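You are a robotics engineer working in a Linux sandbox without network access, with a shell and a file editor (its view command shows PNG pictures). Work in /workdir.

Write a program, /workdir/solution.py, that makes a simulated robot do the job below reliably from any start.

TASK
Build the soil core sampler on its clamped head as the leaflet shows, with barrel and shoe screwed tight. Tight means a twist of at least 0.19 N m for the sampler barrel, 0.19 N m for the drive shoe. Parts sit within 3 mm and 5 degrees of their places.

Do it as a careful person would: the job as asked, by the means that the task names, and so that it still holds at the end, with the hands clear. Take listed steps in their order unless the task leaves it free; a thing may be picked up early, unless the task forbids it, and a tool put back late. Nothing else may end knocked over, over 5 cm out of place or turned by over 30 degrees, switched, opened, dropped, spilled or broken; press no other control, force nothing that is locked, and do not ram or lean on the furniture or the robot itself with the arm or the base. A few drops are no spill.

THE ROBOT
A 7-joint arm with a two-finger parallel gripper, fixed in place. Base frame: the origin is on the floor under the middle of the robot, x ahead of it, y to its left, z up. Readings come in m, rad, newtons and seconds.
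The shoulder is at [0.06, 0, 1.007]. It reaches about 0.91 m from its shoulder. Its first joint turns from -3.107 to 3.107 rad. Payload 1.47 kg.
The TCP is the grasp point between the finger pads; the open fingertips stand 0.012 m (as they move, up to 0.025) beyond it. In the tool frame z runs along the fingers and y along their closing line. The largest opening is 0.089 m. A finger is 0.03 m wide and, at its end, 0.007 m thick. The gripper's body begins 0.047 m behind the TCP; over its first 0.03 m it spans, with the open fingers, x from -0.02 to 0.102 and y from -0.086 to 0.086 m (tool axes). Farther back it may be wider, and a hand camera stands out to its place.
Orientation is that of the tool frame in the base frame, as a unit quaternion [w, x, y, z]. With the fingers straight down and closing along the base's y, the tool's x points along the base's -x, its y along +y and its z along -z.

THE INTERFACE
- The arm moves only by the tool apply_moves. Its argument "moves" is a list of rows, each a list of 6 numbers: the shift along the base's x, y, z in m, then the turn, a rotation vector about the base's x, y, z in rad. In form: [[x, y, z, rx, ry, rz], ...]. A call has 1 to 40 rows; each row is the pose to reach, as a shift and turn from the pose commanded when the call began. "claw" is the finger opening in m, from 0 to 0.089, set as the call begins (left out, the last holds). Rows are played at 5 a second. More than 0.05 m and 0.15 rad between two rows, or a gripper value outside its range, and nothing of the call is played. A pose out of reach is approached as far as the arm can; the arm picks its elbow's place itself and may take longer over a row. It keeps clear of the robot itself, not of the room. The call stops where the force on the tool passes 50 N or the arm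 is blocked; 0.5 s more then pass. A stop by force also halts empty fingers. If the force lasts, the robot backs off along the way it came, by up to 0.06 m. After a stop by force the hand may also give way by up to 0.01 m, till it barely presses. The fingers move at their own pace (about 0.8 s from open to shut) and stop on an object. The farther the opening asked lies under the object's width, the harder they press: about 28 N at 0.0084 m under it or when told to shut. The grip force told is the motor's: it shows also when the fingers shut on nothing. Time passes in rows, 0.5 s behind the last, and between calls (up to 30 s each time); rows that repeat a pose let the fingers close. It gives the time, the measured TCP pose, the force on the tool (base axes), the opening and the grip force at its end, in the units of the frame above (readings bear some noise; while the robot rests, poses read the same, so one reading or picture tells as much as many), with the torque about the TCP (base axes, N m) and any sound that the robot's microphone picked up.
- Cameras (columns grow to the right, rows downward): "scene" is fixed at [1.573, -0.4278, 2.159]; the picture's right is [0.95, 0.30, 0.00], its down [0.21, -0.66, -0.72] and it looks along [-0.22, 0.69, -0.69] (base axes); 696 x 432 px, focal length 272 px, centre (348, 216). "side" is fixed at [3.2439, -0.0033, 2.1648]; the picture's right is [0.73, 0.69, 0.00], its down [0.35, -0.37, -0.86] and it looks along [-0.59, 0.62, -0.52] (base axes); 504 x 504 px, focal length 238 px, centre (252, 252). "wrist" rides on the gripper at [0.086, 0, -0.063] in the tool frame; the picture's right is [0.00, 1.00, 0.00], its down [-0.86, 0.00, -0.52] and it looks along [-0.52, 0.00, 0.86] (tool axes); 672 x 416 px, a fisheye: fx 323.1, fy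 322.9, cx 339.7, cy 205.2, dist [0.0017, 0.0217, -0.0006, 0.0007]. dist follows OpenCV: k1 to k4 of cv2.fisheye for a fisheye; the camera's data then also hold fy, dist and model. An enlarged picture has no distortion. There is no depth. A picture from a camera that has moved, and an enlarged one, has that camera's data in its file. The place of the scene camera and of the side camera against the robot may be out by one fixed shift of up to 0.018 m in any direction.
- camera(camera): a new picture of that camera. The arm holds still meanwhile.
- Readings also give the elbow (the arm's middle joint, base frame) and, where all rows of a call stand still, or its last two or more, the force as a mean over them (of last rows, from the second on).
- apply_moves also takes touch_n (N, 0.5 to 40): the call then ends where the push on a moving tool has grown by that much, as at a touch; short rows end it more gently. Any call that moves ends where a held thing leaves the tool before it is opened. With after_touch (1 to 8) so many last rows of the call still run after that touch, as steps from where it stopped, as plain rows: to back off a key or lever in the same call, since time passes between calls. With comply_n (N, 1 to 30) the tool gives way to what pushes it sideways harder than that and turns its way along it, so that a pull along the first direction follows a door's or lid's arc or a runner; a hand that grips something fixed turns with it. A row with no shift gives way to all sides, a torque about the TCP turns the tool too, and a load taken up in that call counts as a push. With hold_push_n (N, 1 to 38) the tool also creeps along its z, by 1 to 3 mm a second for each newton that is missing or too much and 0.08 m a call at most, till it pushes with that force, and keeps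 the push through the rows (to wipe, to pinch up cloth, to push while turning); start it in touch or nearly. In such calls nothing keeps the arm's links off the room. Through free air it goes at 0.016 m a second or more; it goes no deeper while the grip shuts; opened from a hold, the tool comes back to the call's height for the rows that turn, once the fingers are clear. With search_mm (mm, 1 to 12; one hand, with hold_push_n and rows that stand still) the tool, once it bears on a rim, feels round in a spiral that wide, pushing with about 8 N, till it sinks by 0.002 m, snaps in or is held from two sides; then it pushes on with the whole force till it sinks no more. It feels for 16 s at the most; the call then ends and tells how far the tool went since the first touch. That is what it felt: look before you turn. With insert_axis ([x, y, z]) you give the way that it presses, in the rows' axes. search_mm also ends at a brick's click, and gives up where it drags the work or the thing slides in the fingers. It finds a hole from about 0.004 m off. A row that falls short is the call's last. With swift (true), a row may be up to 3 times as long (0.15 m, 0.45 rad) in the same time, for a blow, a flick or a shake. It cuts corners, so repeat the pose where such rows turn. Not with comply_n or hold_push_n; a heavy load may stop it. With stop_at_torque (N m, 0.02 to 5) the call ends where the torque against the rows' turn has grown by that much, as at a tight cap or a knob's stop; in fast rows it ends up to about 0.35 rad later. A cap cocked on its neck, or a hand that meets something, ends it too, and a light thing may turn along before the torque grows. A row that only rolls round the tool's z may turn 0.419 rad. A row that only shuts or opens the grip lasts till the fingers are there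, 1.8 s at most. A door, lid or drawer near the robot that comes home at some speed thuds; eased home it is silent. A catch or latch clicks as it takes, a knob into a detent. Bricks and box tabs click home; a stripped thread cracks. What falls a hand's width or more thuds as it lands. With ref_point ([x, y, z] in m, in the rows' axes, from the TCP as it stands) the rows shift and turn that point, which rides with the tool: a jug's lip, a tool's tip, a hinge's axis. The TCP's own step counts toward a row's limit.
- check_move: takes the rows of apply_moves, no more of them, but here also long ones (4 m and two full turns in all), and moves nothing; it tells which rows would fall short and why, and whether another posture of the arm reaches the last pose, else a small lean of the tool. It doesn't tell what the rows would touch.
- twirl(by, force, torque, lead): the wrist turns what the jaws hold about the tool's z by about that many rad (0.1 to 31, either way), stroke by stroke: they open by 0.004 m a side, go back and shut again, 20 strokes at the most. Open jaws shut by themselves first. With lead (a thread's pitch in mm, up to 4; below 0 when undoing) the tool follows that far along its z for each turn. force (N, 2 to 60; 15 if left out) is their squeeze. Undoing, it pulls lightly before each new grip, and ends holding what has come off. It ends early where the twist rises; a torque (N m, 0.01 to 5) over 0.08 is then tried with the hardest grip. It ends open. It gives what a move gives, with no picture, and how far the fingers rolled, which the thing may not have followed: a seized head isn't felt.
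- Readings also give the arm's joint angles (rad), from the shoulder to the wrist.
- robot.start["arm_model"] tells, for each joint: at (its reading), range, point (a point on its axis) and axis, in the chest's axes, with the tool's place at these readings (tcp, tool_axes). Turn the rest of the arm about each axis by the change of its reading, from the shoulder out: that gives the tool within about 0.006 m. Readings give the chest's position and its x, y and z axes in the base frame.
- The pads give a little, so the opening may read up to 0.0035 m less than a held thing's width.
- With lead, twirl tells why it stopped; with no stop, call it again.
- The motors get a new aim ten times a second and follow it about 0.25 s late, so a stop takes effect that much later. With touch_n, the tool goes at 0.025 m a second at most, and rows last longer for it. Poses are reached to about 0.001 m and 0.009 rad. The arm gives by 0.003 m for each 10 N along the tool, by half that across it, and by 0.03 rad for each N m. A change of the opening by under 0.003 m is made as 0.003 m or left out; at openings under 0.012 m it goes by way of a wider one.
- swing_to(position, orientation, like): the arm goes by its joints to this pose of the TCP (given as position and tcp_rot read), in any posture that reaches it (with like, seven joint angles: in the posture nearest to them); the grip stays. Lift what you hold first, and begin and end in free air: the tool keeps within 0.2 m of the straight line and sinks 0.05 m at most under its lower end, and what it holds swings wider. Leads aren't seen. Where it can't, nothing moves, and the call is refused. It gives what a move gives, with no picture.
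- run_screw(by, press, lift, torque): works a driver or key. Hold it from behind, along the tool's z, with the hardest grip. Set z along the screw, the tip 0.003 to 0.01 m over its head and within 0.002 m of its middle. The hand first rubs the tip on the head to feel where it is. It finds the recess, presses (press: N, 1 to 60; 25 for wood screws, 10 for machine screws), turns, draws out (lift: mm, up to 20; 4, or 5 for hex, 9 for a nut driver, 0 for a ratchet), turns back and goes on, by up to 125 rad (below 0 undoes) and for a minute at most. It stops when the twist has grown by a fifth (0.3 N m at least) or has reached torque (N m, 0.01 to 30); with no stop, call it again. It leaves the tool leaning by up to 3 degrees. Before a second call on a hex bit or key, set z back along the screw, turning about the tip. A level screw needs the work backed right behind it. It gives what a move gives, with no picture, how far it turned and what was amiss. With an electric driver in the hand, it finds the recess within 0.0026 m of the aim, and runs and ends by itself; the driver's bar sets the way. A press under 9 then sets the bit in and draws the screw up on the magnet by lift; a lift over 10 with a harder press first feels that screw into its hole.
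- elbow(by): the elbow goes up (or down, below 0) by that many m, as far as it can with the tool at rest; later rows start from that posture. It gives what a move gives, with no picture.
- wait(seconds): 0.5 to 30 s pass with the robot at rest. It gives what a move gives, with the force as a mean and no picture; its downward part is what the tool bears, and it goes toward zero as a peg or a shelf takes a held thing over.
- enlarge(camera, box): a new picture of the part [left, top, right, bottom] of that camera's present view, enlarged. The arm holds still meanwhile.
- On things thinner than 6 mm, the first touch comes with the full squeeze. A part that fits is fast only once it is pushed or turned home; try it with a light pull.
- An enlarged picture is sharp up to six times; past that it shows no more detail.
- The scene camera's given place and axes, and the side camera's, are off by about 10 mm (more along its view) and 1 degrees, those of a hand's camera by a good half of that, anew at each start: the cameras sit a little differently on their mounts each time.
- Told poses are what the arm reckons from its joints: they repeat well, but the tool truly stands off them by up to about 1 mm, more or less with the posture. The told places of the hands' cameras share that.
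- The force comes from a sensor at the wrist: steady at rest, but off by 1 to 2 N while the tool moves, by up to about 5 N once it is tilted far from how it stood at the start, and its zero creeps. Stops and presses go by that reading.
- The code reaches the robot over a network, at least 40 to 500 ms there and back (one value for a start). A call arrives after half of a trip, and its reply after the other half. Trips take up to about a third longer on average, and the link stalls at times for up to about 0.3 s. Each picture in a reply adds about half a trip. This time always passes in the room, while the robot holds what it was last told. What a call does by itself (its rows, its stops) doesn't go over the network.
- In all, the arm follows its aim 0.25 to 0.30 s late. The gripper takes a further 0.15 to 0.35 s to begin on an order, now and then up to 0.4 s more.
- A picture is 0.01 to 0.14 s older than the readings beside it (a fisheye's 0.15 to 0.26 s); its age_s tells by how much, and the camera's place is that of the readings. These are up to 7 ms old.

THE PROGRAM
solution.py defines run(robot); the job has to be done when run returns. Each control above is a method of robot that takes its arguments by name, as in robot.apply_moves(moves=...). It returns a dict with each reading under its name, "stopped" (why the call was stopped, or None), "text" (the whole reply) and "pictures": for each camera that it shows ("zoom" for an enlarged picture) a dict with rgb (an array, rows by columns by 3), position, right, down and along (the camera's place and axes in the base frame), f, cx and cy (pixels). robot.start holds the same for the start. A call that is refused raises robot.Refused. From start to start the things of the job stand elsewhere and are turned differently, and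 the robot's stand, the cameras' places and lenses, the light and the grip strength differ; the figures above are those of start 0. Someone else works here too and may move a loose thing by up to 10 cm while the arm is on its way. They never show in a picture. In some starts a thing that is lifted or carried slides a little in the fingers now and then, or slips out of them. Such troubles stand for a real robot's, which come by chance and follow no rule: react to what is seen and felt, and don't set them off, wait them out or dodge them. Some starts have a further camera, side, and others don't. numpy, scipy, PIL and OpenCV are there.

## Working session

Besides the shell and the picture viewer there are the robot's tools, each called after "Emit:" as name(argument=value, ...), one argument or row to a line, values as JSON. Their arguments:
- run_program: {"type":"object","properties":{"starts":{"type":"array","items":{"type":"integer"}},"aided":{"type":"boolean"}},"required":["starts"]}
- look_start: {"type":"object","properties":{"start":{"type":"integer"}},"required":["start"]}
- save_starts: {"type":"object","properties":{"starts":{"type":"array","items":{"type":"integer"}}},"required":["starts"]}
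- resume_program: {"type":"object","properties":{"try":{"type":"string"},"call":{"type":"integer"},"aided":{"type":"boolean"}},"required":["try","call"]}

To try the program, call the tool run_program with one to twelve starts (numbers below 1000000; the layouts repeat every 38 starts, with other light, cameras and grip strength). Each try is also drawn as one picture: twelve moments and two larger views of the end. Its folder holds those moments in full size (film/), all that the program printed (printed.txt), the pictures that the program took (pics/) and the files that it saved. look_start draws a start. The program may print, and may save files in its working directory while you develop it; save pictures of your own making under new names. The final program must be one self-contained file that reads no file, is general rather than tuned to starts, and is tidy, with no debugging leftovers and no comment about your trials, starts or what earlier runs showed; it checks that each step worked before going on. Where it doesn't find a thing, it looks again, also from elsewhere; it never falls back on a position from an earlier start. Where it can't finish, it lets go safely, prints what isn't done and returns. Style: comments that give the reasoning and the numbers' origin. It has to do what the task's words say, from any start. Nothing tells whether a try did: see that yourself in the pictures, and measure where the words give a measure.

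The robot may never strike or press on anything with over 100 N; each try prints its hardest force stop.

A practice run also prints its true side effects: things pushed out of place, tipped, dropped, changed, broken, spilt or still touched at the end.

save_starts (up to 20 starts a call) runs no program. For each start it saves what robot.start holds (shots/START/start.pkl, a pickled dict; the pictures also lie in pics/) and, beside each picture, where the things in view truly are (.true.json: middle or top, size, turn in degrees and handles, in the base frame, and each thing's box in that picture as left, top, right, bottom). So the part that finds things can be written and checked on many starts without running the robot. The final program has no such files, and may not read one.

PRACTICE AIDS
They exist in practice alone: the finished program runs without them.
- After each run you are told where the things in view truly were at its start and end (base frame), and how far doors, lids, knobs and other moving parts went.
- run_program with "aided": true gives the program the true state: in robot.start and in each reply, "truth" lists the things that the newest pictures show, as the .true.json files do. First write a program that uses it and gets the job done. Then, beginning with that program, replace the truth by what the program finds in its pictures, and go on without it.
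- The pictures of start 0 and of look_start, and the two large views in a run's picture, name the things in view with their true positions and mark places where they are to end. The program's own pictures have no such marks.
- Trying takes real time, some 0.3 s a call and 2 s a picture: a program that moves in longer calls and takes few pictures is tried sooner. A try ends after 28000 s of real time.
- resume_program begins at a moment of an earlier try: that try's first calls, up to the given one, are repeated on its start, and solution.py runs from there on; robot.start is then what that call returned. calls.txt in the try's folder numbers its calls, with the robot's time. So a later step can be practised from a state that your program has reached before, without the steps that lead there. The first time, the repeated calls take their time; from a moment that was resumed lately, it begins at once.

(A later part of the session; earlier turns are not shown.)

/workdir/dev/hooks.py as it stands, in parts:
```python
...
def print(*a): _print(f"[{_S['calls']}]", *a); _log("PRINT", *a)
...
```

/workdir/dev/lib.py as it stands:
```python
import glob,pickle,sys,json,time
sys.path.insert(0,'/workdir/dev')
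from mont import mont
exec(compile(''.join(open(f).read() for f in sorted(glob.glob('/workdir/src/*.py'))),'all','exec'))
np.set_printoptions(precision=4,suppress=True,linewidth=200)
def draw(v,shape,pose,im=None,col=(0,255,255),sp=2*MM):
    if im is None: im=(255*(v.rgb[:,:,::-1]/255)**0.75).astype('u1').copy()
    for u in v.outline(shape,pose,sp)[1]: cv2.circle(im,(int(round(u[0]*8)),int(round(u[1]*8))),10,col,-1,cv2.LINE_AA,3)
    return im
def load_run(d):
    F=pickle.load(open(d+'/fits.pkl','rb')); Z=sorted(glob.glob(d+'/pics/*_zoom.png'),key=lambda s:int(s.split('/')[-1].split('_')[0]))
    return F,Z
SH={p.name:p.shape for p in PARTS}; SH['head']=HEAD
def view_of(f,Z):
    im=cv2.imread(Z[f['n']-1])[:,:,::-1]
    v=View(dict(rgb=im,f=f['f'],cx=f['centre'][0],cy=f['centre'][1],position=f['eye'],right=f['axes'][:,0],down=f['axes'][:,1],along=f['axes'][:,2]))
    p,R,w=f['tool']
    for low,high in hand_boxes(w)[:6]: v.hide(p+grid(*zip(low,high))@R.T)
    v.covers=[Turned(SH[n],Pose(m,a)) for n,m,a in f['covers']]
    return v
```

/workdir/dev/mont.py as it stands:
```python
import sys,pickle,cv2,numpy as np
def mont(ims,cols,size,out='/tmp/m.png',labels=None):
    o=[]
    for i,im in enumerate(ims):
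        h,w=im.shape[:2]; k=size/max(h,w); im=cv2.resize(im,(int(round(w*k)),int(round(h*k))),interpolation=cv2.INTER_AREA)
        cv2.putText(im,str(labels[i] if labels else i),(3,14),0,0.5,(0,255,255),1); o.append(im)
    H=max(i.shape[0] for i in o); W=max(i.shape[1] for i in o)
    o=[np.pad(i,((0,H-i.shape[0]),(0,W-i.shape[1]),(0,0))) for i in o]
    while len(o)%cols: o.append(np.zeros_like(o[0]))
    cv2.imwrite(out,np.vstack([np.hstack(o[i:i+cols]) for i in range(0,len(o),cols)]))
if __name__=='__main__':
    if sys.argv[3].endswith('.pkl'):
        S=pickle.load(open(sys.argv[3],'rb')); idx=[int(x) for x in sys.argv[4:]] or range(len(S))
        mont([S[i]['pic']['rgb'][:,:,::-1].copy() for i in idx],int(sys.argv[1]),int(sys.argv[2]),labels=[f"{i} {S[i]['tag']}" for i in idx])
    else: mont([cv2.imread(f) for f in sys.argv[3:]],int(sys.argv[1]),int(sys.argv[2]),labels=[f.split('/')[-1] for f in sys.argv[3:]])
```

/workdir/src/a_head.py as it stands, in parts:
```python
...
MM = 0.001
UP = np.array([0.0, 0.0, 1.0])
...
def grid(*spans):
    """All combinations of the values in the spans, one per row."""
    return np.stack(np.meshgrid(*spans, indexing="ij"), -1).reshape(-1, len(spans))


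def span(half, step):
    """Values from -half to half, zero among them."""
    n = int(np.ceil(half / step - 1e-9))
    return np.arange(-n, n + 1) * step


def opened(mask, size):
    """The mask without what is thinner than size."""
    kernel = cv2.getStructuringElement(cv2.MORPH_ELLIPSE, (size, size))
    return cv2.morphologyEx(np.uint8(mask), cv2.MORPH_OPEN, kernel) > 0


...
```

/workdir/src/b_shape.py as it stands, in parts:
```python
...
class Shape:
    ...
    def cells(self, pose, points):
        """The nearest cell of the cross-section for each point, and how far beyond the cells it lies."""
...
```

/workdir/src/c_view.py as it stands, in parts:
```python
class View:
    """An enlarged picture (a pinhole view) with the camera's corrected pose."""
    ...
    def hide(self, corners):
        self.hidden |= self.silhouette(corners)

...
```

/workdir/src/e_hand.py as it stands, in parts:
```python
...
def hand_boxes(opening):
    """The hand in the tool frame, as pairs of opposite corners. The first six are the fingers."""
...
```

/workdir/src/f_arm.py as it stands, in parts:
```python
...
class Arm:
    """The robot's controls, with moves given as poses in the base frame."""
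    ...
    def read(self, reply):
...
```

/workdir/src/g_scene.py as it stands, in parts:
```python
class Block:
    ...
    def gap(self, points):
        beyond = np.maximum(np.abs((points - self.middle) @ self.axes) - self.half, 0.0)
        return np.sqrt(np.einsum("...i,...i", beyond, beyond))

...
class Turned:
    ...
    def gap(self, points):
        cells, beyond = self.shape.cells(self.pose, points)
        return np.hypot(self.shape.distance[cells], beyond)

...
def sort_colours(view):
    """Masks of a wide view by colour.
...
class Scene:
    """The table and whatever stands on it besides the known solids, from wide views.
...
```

View /workdir/runs/016_start71/film.png

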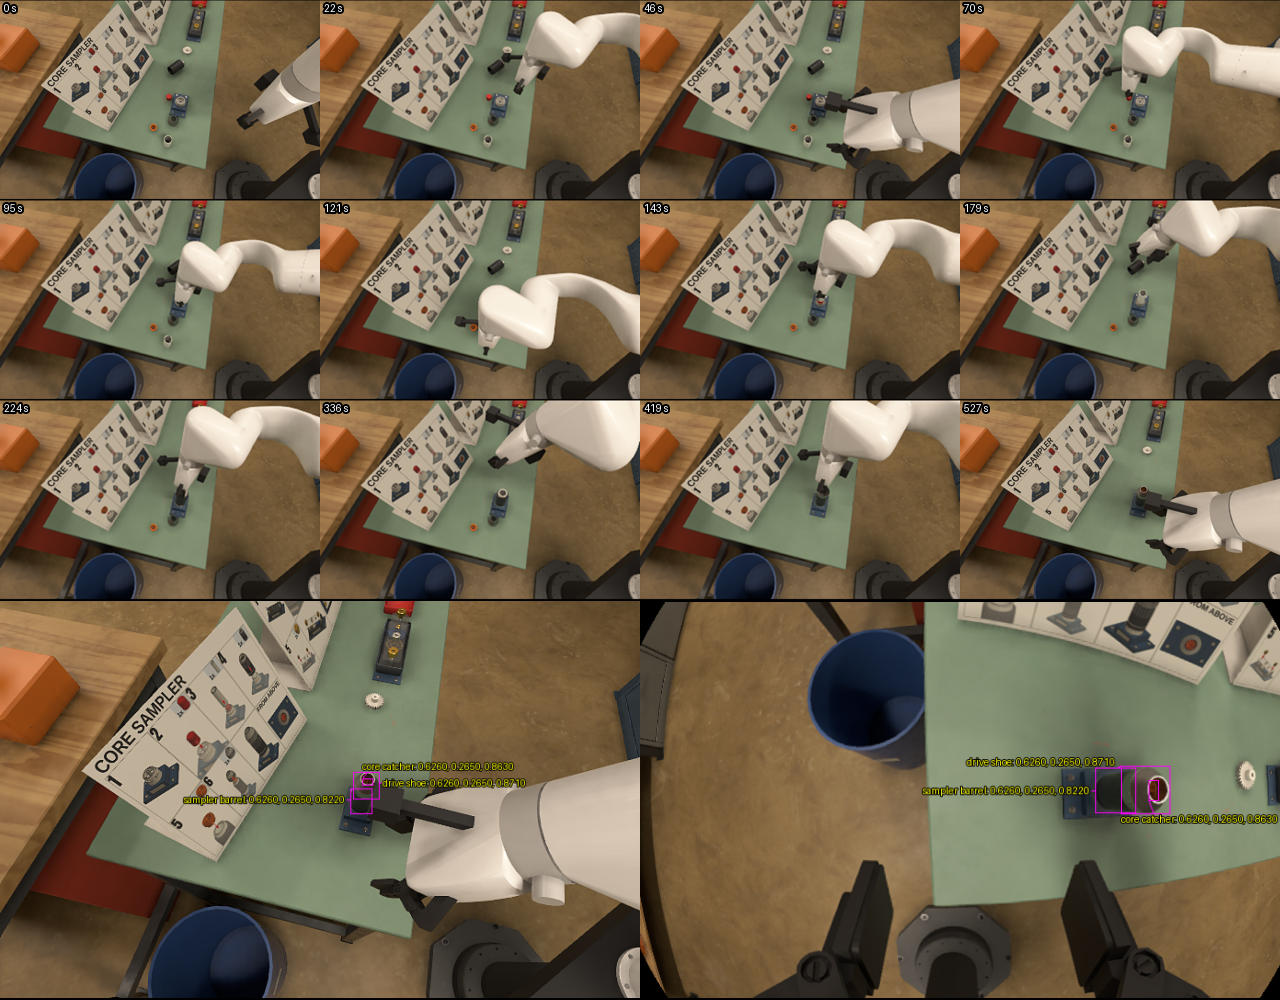

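```bash
cd /workdir; cat > dev/lg.sh <<'E'
#!/bin/bash
# lg.sh run from to [width]
awk -F'[][ ]+' -v a=$2 -v b=$3 '$2>=a && $2<=b' /workdir/runs/$1/log.txt | cut -c1-${4:-230}
E
chmod +x dev/lg.sh; dev/lg.sh 016_start52 108 130 330; echo; dev/lg.sh 016_start53 0 30 200
```

```text
[108  146.3] swing swing<travel<survey {} p [0.5808, 0.0809, 1.052] F [0.0, -0.1, 0.2] T [0.02, 0.01, 0.02] w 0.044 q [0.079, -0.202, 0.073, 2.227, 0.019, 0.572, 0.003]
[109  147.6] swing swing<travel<survey {} p [0.629, 0.1696, 1.0517] F [0.1, -0.3, -0.1] T [0.05, 0.0, 0.03] w 0.044 q [0.147, 0.019, 0.143, 1.99, -0.009, 0.588, 0.009]
[110  147.6] survey {'barrel': [0.615, 0.064, 0.764], 'shoe': [0.695, 0.215, 0.759], 'catcher': [0.689, 0.113, 0.748]} cpu 0.6
[110  147.6] direct sampler barrel none cpu 2.7
[110  147.6] direct sampler barrel cost 1.8 slant -70.0 mid [-1.9  0.  12.3] q [0.52 0.67 0.01 1.63 0.18 1.15 0.43] cpu 0.6
[110  147.6] direct sampler barrel cost 1.8 slant -70.0 mid [-1.9  0.  12.3] q [0.59 0.71 0.   1.55 0.02 1.22 0.06] cpu 0.1
[110  147.6] direct sampler barrel cost 1.8 slant -70.0 mid [-1.9  0.  12.3] q [ 0.67  0.69 -0.01  1.6  -0.13  1.18 -0.31] cpu 0.1
[110  147.6] direct sampler barrel cost 1.9 slant -70.0 mid [-1.9  0.  12.3] q [ 0.73  0.62 -0.02  1.74 -0.29  1.04 -0.68] cpu 0.2
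[110  147.6] direct sampler barrel cost 1.9 slant -70.0 mid [-1.9  0.  12.3] q [ 0.76  0.52 -0.03  1.93 -0.46  0.82 -1.03] cpu 0.2
[110  147.6] direct sampler barrel cost 2.0 slant -70.0 mid [-1.9  0.  12.3] q [ 0.73  0.43 -0.04  2.12 -0.61  0.56 -1.4 ] cpu 0.1
[110  147.6] direct sampler barrel cost 2.1 slant -70.0 mid [-1.9  0.  12.3] q [ 0.68  0.38 -0.06  2.25 -0.68  0.29 -1.89] cpu 0.1
[110  147.6] direct sampler barrel cost 2.4 slant 30.0 mid [ 1.   0.  13.4] q [ 0.67  0.78  0.01  2.53  0.14 -1.21  0.02] cpu 2.0
[110  147.6] direct sampler barrel cost 2.1 slant -70.0 mid [-1.9  0.  12.3] q [0.54 0.37 0.08 2.29 0.62 0.2  2.11] cpu 0.2
[110  147.6] direct sampler barrel cost 2.0 slant -70.0 mid [-1.9  0.  12.3] q [0.49 0.41 0.05 2.17 0.65 0.47 1.53] cpu 0.2
[110  147.6] direct sampler barrel cost 2.4 slant -80.0 mid [-2.  0. 12.] q [0.53 0.46 0.02 2.02 0.27 0.67 1.38] cpu 0.7
[110  147.6] direct sampler barrel cost 1.9 slant -70.0 mid [-1.9  0.  12.3] q [0.47 0.59 0.02 1.8  0.34 0.97 0.79] cpu 0.2
[110  147.6] two_step sampler barrel cost 4.5 slant -90.0 mid [17.   0.  13.6] to [0.4917 0.2989 0.7649] [0.866 0.5   0.   ] cpu 8.3
[111  160.7] apply claw<pick<bring {'n': 2, 'd': [0.0, 0.0, 0.0, 0.0, 0.0, 0.0], 'claw': 0.061799999999999994} p [0.6287, 0.1696, 1.0518] F [-0.2, 0.0, 0.1] T [0.01, -0.01, 0.0] w 0.0621
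[112  162.9] swing swing<travel<travel_to {} p [0.6344, 0.1177, 0.9436] F [0.0, 0.2, 0.1] T [-0.03, 0.01, 0.0] w 0.0621 q [0.154, 0.286, 0.021, 1.796, 0.112, 0.892, 1.1]
[113  165.9] swing swing<travel<travel_to {} p [0.64, 0.0662, 0.8343] F [0.2, 0.0, 0.3] T [-0.01, 0.03, 0.01] w 0.0621 q [0.056, 0.675, -0.005, 1.449, 0.182, 1.22, 2.208]
[114  165.9] fit pic40 fit_on_table<look_on_table<pick sampler barrel sup 0.73 [0.6149 0.0634 0.7635] [-0.614 -0.789 -0.003] moved [-0.4  0.2 -0.3] n 429 true-err [ 0.9 -0.6  0.5] tilt 90
[115  167.4] apply move_in<pick<bring {'n': 1, 'd': [-3.1, 0.3, -11.6, 1.7, -1.4, 6.6]} p [0.637, 0.0665, 0.8241] F [0.5, -0.1, -0.2] T [0.02, 0.08, 0.01] w 0.0621
[116  170.2] apply move_in<pick<bring {'n': 10, 'd': [-9.6, 7.6, -47.8, 4.1, -3.5, -3.8], 'touch_n': 4.0} p [0.627, 0.0743, 0.7748] F [0.0, 0.2, -0.4] T [-0.03, 0.0, 0.02] w 0.0621
[117  170.2] fit pic41 fit_on_table<look_on_table<pick sampler barrel sup 0.79 [0.6149 0.0629 0.7638] [-0.615 -0.789 -0.003] moved [-0.1 -0.5  0.3] n 438 true-err [ 0.9 -1.1  0.8] tilt 90
[118  171.7] apply settle<pick<bring {'n': 1, 'd': [0.3, -0.2, 1.4, 0.0, 0.0, 0.0]} p [0.628, 0.0741, 0.7777] F [0.2, 0.3, 0.4] T [-0.06, 0.02, 0.0] w 0.0621
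[119  172.7] apply settle<pick<bring {'n': 1, 'd': [-0.5, -0.0, -0.7, 0.0, 0.0, 0.0]} p [0.6267, 0.074, 0.7762] F [0.6, -0.2, 0.2] T [0.03, 0.08, 0.01] w 0.0621
[120  173.6] apply settle<pick<bring {'n': 1, 'd': [0.5, 0.0, 0.3, 0.0, 0.0, 0.0]} p [0.6279, 0.0739, 0.7763] F [-0.1, 0.4, 0.0] T [-0.05, -0.01, 0.0] w 0.0621
[121  175.4] apply claw<pick<bring {'n': 2, 'd': [0.0, 0.0, 0.0, 0.0, 0.0, 0.0], 'claw': 0.03779999999999999} p [0.6279, 0.074, 0.7762] F [-0.6, 0.5, 0.6] T [-0.07, 0.05, -0.03] w 0.0467
[122  177.0] apply pick<bring<fit {'n': 4, 'd': [0.0, 0.0, 30.0, 0.0, 0.0, 0.0]} p [0.6276, 0.0739, 0.8067] F [0.1, -0.1, -1.7] T [0.02, -0.01, 0.0] w 0.0467
[123  177.0] fit pic42 look_in_hand<pick<bring sampler barrel sup 0.72 [0.6147 0.0631 0.7938] [-0.613 -0.79  -0.004] moved [-0.3 -0.1 -0. ] n 395 true-err [ 0.7  0.1 -0.2] tilt 90
[123  177.0] fit pic42 look_in_hand<pick<bring sampler barrel sup 0.72 [0.6147 0.0631 0.7938] [-0.613 -0.79  -0.004] moved [-0.3 -0.1 -0. ] n 395 true-err [ 0.7  0.1 -0.2] tilt 90
[123  177.0] look_in_hand slant -89.7 mid [17.6  0.2 13.3] cpu 0.6
[124  179.1] apply travel<travel_to<carry {'n': 1, 'd': [0.0, 0.0, 20.0, 0.0, 0.0, 0.0]} p [0.6278, 0.0738, 0.8272] F [0.2, -0.1, -1.3] T [0.02, -0.03, 0.0] w 0.0467
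[125  180.2] apply travel<travel_to<carry {'n': 1, 'd': [0.0, 0.0, 20.0, 0.0, 0.0, 0.0]} p [0.6278, 0.074, 0.8467] F [0.0, 0.5, -1.5] T [-0.07, -0.04, 0.01] w 0.0467
[126  182.4] swing swing<travel<travel_to {} p [0.5612, 0.18, 0.8323] F [-0.1, -0.1, -0.2] T [0.02, 0.0, 0.0] w 0.0381 q [0.344, 0.433, -0.031, 1.854, 0.117, 0.953, 1.216] stopped: the held thing left the tool; the commanded pose is now the measured one
[126  182.4] PRINT sampler barrel: it has left the fingers
[127  184.2] apply back_out<make_safe<fit {'n': 5, 'd': [6.8, -2.9, 59.5, 0.0, 0.0, 0.0]} p [0.5682, 0.1754, 0.8928] F [0.0, 0.2, 0.0] T [-0.04, 0.0, 0.0] w 0.0381 heard: thud, thud, thud
[128  185.9] swing swing<travel<survey {} p [0.5099, 0.2205, 0.9724] F [0.0, 0.0, -0.2] T [0.01, 0.0, 0.0] w 0.0381 q [0.372, -0.052, 0.068, 2.154, 0.059, 0.817, 0.599]
[129  187.6] swing swing<travel<survey {} p [0.4532, 0.2639, 1.0516] F [0.4, -0.3, 0.1] T [0.04, 0.06, 0.05] w 0.0381 q [0.599, -0.387, -0.007, 2.395, -0.007, 0.59, 0.005]

[  1    1.0] apply find_head<run<run {'n': 2, 'd': [0.0, 0.0, 41.2, 0.0, 0.0, 0.0], 'claw': 0.089} p [0.4023, 0.0229, 1.1403] F [0.0, 0.3, 0.4] T [-0.05, -0.01, 0.0] w 0.0888
[  2    4.7] swing swing<find_head<run {} p [0.6177, 0.037, 1.0515] F [-0.1, -0.1, 0.4] T [0.01, 0.02, 0.01] w 0.0888 q [0.117, -0.094, -0.051, 2.117, -0.003, 0.578, 0.003]
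[  4    4.7] fit pic2 sight_head<find_head<run head sup 0.78 [0.5227 0.2999 0.783 ] [0. 0. 1.] moved [-0.7  1.1 -1.3] n 347 
[  4    4.7] fit pic2 sight_head<find_head<run head sup 0.80 [0.5225 0.3003 0.7824] [0. 0. 1.] moved [-0.2  0.4 -0.6] n 347 
[  4    4.7] mount [ 0. -0.  0.  0.  0.  0.] head [0.5232 0.299  0.7843] res [0.]
[  5    7.2] swing swing<calibrate<run {} p [0.3609, 0.3607, 1.0519] F [0.5, -0.5, 0.4] T [0.04, 0.06, 0.05] w 0.0888 q [0.846, -0.401, 0.028, 2.405, 0.012, 0.595, -0.007]
[  7    9.8] swing swing<calibrate<run {} p [0.5119, 0.1271, 1.0514] F [0.0, 0.5, 0.1] T [-0.06, 0.01, -0.04] w 0.0888 q [0.276, -0.401, -0.002, 2.405, 0.003, 0.597, -0.005]
[  9   11.5] swing swing<calibrate<run {} p [0.5548, 0.3224, 1.0516] F [-0.3, 0.5, 0.4] T [-0.08, -0.02, -0.04] w 0.0888 q [0.541, 0.01, 0.037, 2.0, -0.007, 0.592, 0.014]
[ 11   14.1] swing swing<travel<travel_to {} p [0.5233, 0.2987, 0.925] F [0.6, 0.4, 0.1] T [-0.06, 0.1, 0.0] w 0.0888 q [0.534, 0.305, 0.044, 1.773, -0.019, 1.063, 0.01]
[ 12   15.0] apply calibrate<run<run {'n': 1, 'd': [0.0, 0.0, 0.0, 0.0, 0.0, 0.0]} p [0.5232, 0.2988, 0.9248] F [0.3, 0.2, 0.2] T [-0.03, 0.05, 0.0] w 0.0888
[ 13   15.0] fit pic6 sight_head<calibrate<run head sup 0.93 [0.5193 0.2998 0.7785] [0. 0. 1.] moved [-1.7 -1.4 -5.8] n 365 
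[ 13   15.0] fit pic6 sight_head<calibrate<run head sup 0.94 [0.5193 0.2998 0.7785] [0. 0. 1.] moved [0.  0.  0.1] n 365 
[ 13   15.0] mount [ 0.6  0.7 -1.5 -2.1 -1.7 -0.9] head [0.5207 0.3004 0.7843] res [0.01 0.01]
[ 14   16.2] apply travel<travel_to<calibrate {'n': 1, 'd': [0.0, 0.0, 20.0, 0.0, 0.0, 0.0]} p [0.5229, 0.2985, 0.9435] F [0.3, 0.2, -0.3] T [-0.04, 0.06, 0.0] w 0.0888
[ 15   17.0] apply travel<travel_to<calibrate {'n': 1, 'd': [0.0, 0.0, 20.0, 0.0, 0.0, 0.0]} p [0.5231, 0.2987, 0.9638] F [0.3, 0.3, 0.2] T [-0.05, 0.04, 0.0] w 0.0888
[ 16   17.9] apply travel<travel_to<calibrate {'n': 1, 'd': [0.0, 0.0, 20.0, 0.0, 0.0, 0.0]} p [0.523, 0.2986, 0.984] F [0.1, 0.1, -0.1] T [-0.02, 0.02, 0.0] w 0.0888
[ 17   18.8] apply travel<travel_to<calibrate {'n': 1, 'd': [0.0, 0.0, 20.0, 0.0, 0.0, 0.0]} p [0.5232, 0.2987, 1.0034] F [0.1, 0.3, 0.3] T [-0.06, 0.01, 0.0] w 0.0888
[ 18   19.7] apply travel<travel_to<calibrate {'n': 1, 'd': [0.0, 0.0, 20.0, 0.0, 0.0, 0.0]} p [0.5229, 0.2985, 1.0237] F [-0.1, -0.2, 0.1] T [0.02, -0.01, 0.0] w 0.0888
[ 19   20.5] apply travel<travel_to<calibrate {'n': 1, 'd': [0.0, 0.0, 20.0, 0.0, 0.0, 0.0]} p [0.5231, 0.2988, 1.0439] F [0.5, -0.1, -0.2] T [0.02, 0.06, 0.0] w 0.0888
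[ 20   21.7] swing swing<travel<travel_to {} p [0.5236, 0.2596, 0.9617] F [0.0, 0.8, -0.2] T [-0.12, 0.01, 0.0] w 0.0888 q [0.48, 0.209, 0.035, 1.798, -0.01, 1.134, -0.058]
[ 21   22.8] swing swing<travel<travel_to {} p [0.5251, 0.219, 0.8787] F [0.3, 0.3, 0.3] T [-0.06, 0.05, 0.0] w 0.0888 q [0.429, 0.246, 0.012, 1.997, -0.007, 0.901, -0.129]
[ 22   23.7] apply calibrate<run<run {'n': 1, 'd': [0.0, 0.0, 0.0, 0.0, 0.0, 0.0]} p [0.5252, 0.2194, 0.8794] F [0.0, 0.6, 0.2] T [-0.09, 0.01, 0.0] w 0.0888
[ 23   23.7] fit pic7 sight_head<calibrate<run head sup 0.95 [0.5203 0.2994 0.7811] [0. 0. 1.] moved [-1.5  0.2 -3.2] n 348 
[ 23   23.7] fit pic7 sight_head<calibrate<run head sup 0.95 [0.5203 0.2994 0.7811] [0. 0. 1.] moved [ 0. -0.  0.] n 348 
[ 23   23.7] mount [-1.1  3.1 -4.6  3.2  4.6 -1.7] head [0.5198 0.3002 0.7843] res [0.02 0.11 0.14]
[ 24   25.1] apply travel<travel_to<calibrate {'n': 1, 'd': [0.0, 0.0, 20.0, 0.0, 0.0, 0.0]} p [0.5247, 0.2201, 0.8997] F [0.0, 0.2, 0.1] T [-0.03, 0.01, 0.01] w 0.0888
[ 25   25.9] apply travel<travel_to<calibrate {'n': 1, 'd': [0.0, 0.0, 20.0, 0.0, 0.0, 0.0]} p [0.5249, 0.22, 0.9192] F [0.0, -0.1, -0.3] T [0.0, 0.02, -0.01] w 0.0888
[ 26   26.8] apply travel<travel_to<calibrate {'n': 1, 'd': [0.0, 0.0, 20.0, 0.0, 0.0, 0.0]} p [0.5252, 0.2201, 0.9392] F [0.8, 0.0, -0.3] T [-0.01, 0.12, -0.01] w 0.0888
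[ 27   27.7] apply travel<travel_to<calibrate {'n': 1, 'd': [0.0, 0.0, 20.0, 0.0, 0.0, 0.0]} p [0.5247, 0.2197, 0.9593] F [0.4, 0.2, -0.2] T [-0.03, 0.05, -0.01] w 0.0888
[ 28   28.6] apply travel<travel_to<calibrate {'n': 1, 'd': [0.0, 0.0, 20.0, 0.0, 0.0, 0.0]} p [0.5243, 0.2196, 0.979] F [0.2, -0.1, 0.1] T [0.01, 0.04, -0.01] w 0.0888
[ 29   29.5] apply travel<travel_to<calibrate {'n': 1, 'd': [0.0, 0.0, 20.0, 0.0, 0.0, 0.0]} p [0.5252, 0.2199, 0.9988] F [0.2, 0.1, 0.4] T [-0.02, 0.04, 0.0] w 0.0888
[ 29   29.5] PRINT Stopped: the head shows too poorly to check the camera by
[ 29   29.5] PRINT Not done: ejector piston, core liner, sampler barrel, core catcher, drive shoe
```

```bash
cd /workdir && cat >> dev/lib.py <<'E'
def pic_of(png):
    j=json.load(open(png[:-3]+'json')); j['rgb']=cv2.imread(png)[:,:,::-1]; return j
def wide_of(png,mount=np.zeros(6),width=0.089):
    v=View(pic_of(png),mount); R=v.told_axes@Arm.EYE_AXES.T; p=v.told_eye-R@Arm.EYE
    for low,high in hand_boxes(width)[:6]: v.hide(p+grid(*zip(low,high))@R.T)
    v.hidden[int(0.83*len(v.hidden)):]=1; return v
def show_masks(v,m):
    im=v.rgb[:,:,::-1].astype('u1').copy()
    for k,c in dict(paper=(255,0,255),green=(0,160,0),red=(0,0,255),orange=(0,140,255),blue=(255,0,0),white=(255,255,0),dark=(0,255,255)).items():
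        cv2.drawContours(im,cv2.findContours(np.uint8(m[k]),cv2.RETR_LIST,cv2.CHAIN_APPROX_NONE)[0],-1,c,2 if k=='paper' else 1)
    return im
def show_scene(sc,centre,extra=()):
    st=span(0.4,1.25*MM); cells=(np.r_[centre[:2],0]+grid(st[::-1],st[::-1],[0.])).reshape(len(st),len(st),3); im=np.full(cells.shape,255,'u1')
    for z,c in ((.75,(200,200,200)),(.80,(120,120,120)),(.90,(0,0,255)),(.99,(0,0,120))):
        for s in list(sc.solids)+list(extra): im[s.gap(cells+z*UP)<1e-4]=c
    for s in sc.spots: cv2.circle(im,(int((centre[1]+.4-s[1])/.00125),int((centre[0]+.4-s[0])/.00125)),1,(0,160,0),-1)
    cv2.circle(im,(320,320),4,(255,0,0),-1); return im
E
cat > /tmp/v2.py <<'E'
exec(open('/workdir/dev/lib.py').read())
Z=sorted(glob.glob('runs/016_start53/pics/*_zoom.png')); print(Z); print(list(pic_of(Z[0])))
S=[(v,sort_colours(v)) for v in map(wide_of,Z[2:5])]
c=np.array([.5232,.299,.784]); sc=Scene(S,c,[])
mont([show_masks(*s) for s in S]+[show_scene(sc,c)],2,640)
E
python3 /tmp/v2.py
```

```text
['runs/016_start53/pics/003_zoom.png', 'runs/016_start53/pics/004_zoom.png', 'runs/016_start53/pics/007_zoom.png', 'runs/016_start53/pics/009_zoom.png', 'runs/016_start53/pics/012_zoom.png', 'runs/016_start53/pics/015_zoom.png', 'runs/016_start53/pics/027_zoom.png']
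['position', 'right', 'down', 'along', 'f', 'cx', 'cy', 'age_s', 'rgb']
```

View /tmp/m.png

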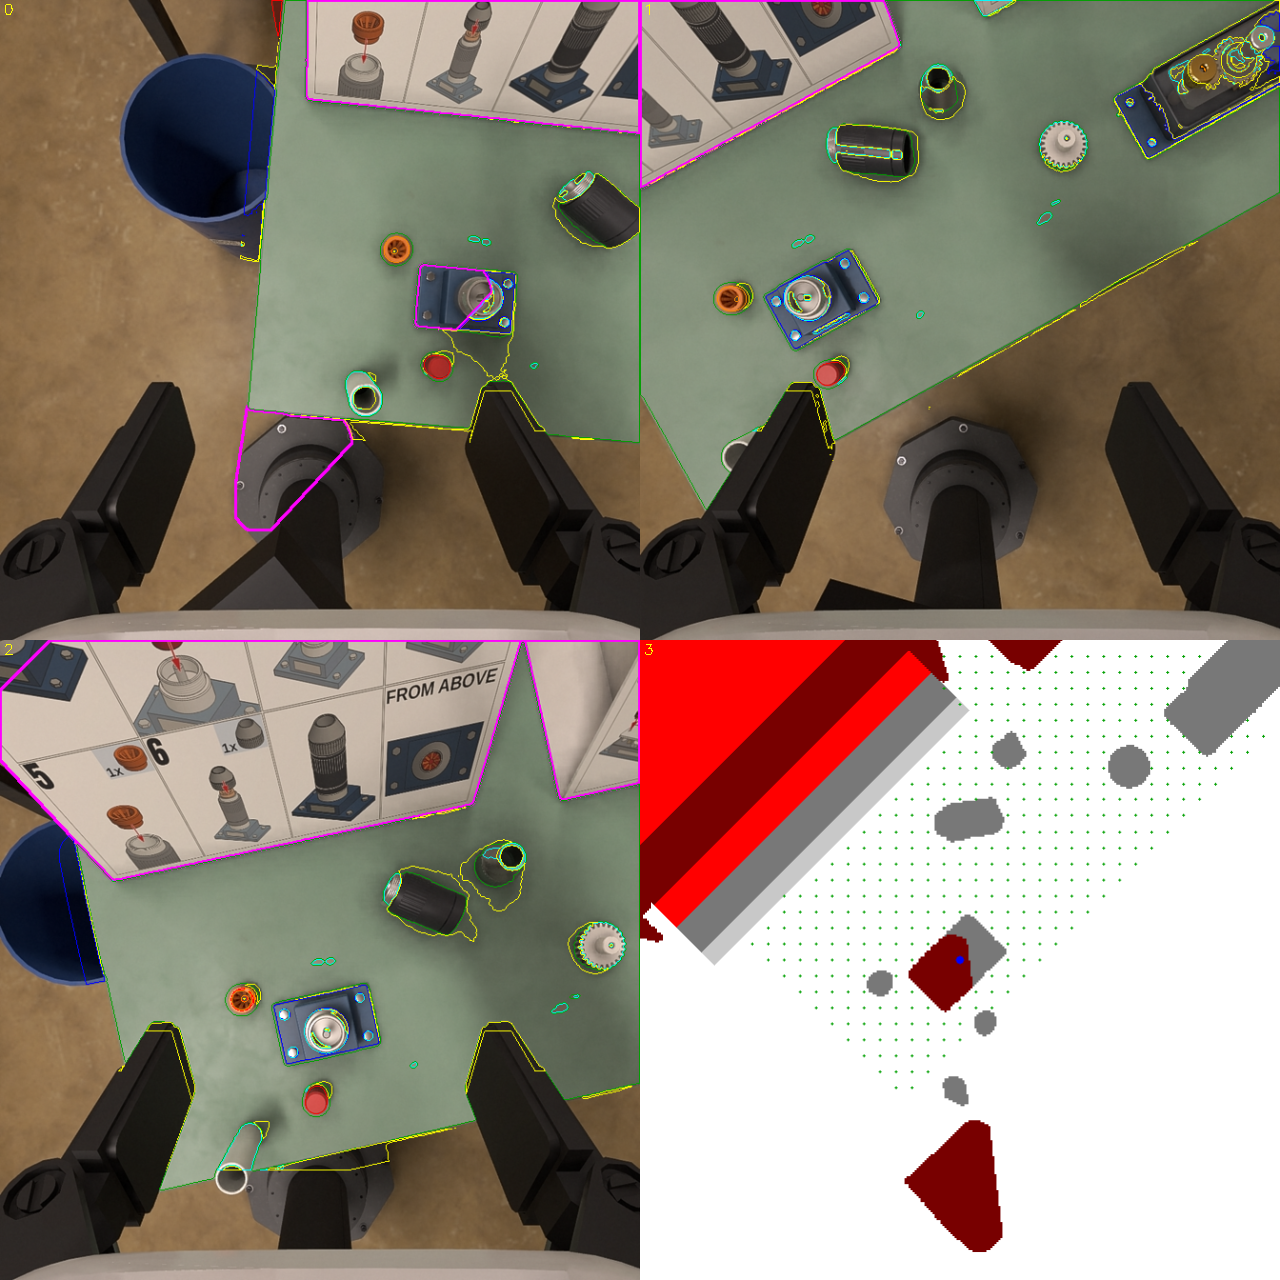

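```bash
cd /workdir && cat > /tmp/v3.py <<'E'
exec(open('/workdir/dev/lib.py').read())
for d in sorted(glob.glob('runs/01[3-9]_*')):
    out=[]
    for z in sorted(glob.glob(d+'/pics/*_zoom.png')):
        j=json.load(open(z[:-3]+'json'))
        if j['f']>480 or j['position'][2]<1.1: continue
        view=wide_of(z)
        logs = np.log(cv2.GaussianBlur(view.rgb, (0, 0), 1.0) + 4)
        tones = logs[..., [0, 2, 1]] - logs[..., 1:2] * [1, 1, 0]
        greenish = opened((tones[..., :2] < -0.03).all(-1) & (tones[..., 2] > 3.6), 5)
        red, blue, light = (tones - np.median(tones[greenish], 0)).transpose(2, 0, 1)
        white = (red > 0.07) & (red < 0.3) & (blue > -0.02) & (blue < 0.25) & (light > -0.5)
        n, labels, stats, cen = cv2.connectedComponentsWithStats(np.uint8(opened(white & (view.hidden == 0), 5)))
        out.append(' '.join(f"{stats[i,4]//1000}k:{np.median(light[labels==i]):.2f}@{int(cen[i,1])}" for i in range(1,n) if stats[i,4]>2000))
        if len(out)>=4: break
    print(d[5:],' | '.join(out))
E
python3 /tmp/v3.py
```

```text
013_start38 34k:0.18@50 | 65k:0.17@110 2k:-0.38@195 3k:-0.43@251 4k:-0.46@319 22k:0.40@522 | 33k:0.19@93 2k:0.12@14 | 33k:0.20@70 2k:-0.45@507
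013_start40 63k:0.21@67 2k:-0.44@498 | 67k:0.21@131 3k:-0.45@263 2k:-0.48@326 24k:0.37@523 | 39k:0.21@114 12k:0.16@37 | 47k:0.20@79
013_start42 24k:0.24@46 5k:0.15@19 | 72k:0.20@104 20k:0.29@528 | 24k:0.24@78 | 29k:0.26@58 2k:-0.42@504
013_start43 48k:0.32@70 13k:0.18@35 2k:-0.39@507 | 80k:0.26@122 18k:0.06@535 | 31k:0.28@105 9k:0.18@32 | 46k:0.29@72 3k:-0.39@494
013_start47 48k:0.26@72 9k:0.19@35 | 64k:0.19@132 2k:-0.44@200 2k:-0.47@252 22k:0.38@523 | 42k:0.24@109 5k:0.13@23 | 48k:0.23@85 2k:-0.44@503
013_start52 73k:0.15@85 | 54k:0.16@160 3k:-0.45@206 3k:-0.46@261 2k:-0.48@330 24k:0.37@518 | 67k:0.19@125 6k:0.15@26 | 51k:0.19@118
013_start53 57k:0.32@86 15k:0.22@46 3k:-0.37@508 | 32k:0.23@111 34k:0.34@172 24k:0.21@519 | 30k:0.27@126 13k:0.21@37 | 59k:0.29@79 3k:-0.37@499
013_start56 26k:0.21@49 | 67k:0.19@103 2k:-0.48@240 23k:0.39@526 | 23k:0.20@78 | 30k:0.21@57
013_start61 82k:0.18@93 | 52k:0.18@178 2k:-0.47@205 17k:0.37@533 | 74k:0.23@129 12k:0.16@36 | 53k:0.23@128 2k:-0.41@503
013_start66 38k:0.22@69 11k:0.17@28 | 65k:0.21@120 23k:0.35@521 | 23k:0.19@112 7k:0.16@28 | 37k:0.22@68
013_start67 52k:0.24@76 5k:0.17@238 | 4k:-0.47@32 34k:0.28@165 23k:0.19@291 25k:0.35@517 | 54k:0.24@78 41k:0.18@130 2k:0.33@387 | 29k:0.27@104
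013_start71 30k:0.26@54 6k:0.17@23 | 68k:0.22@115 18k:0.23@530 | 32k:0.25@85 2k:0.18@15 | 33k:0.30@65 2k:-0.43@505
014_start71 31k:0.26@53 6k:0.17@29 | 26k:0.23@48 3k:0.17@21
015_start52 56k:0.20@137 | 51k:0.20@75 | 27k:0.14@122 | 103k:0.18@134 14k:0.17@39
016_start52 56k:0.20@137 | 51k:0.20@75 | 26k:0.14@123 | 103k:0.18@134 14k:0.17@39
016_start53 12k:0.21@37 9k:0.22@150 | 35k:0.32@60 4k:-0.36@499 | 23k:0.25@79 2k:-0.39@517 | 89k:0.30@104 16k:0.22@75
016_start61 44k:0.23@142 8k:0.16@31 2k:-0.36@62 | 38k:0.23@60 | 16k:0.17@91 | 82k:0.22@121 10k:0.17@31
016_start71 36k:0.23@58 2k:0.15@31 | 30k:0.29@55 | 17k:0.21@78 | 102k:0.23@90
```

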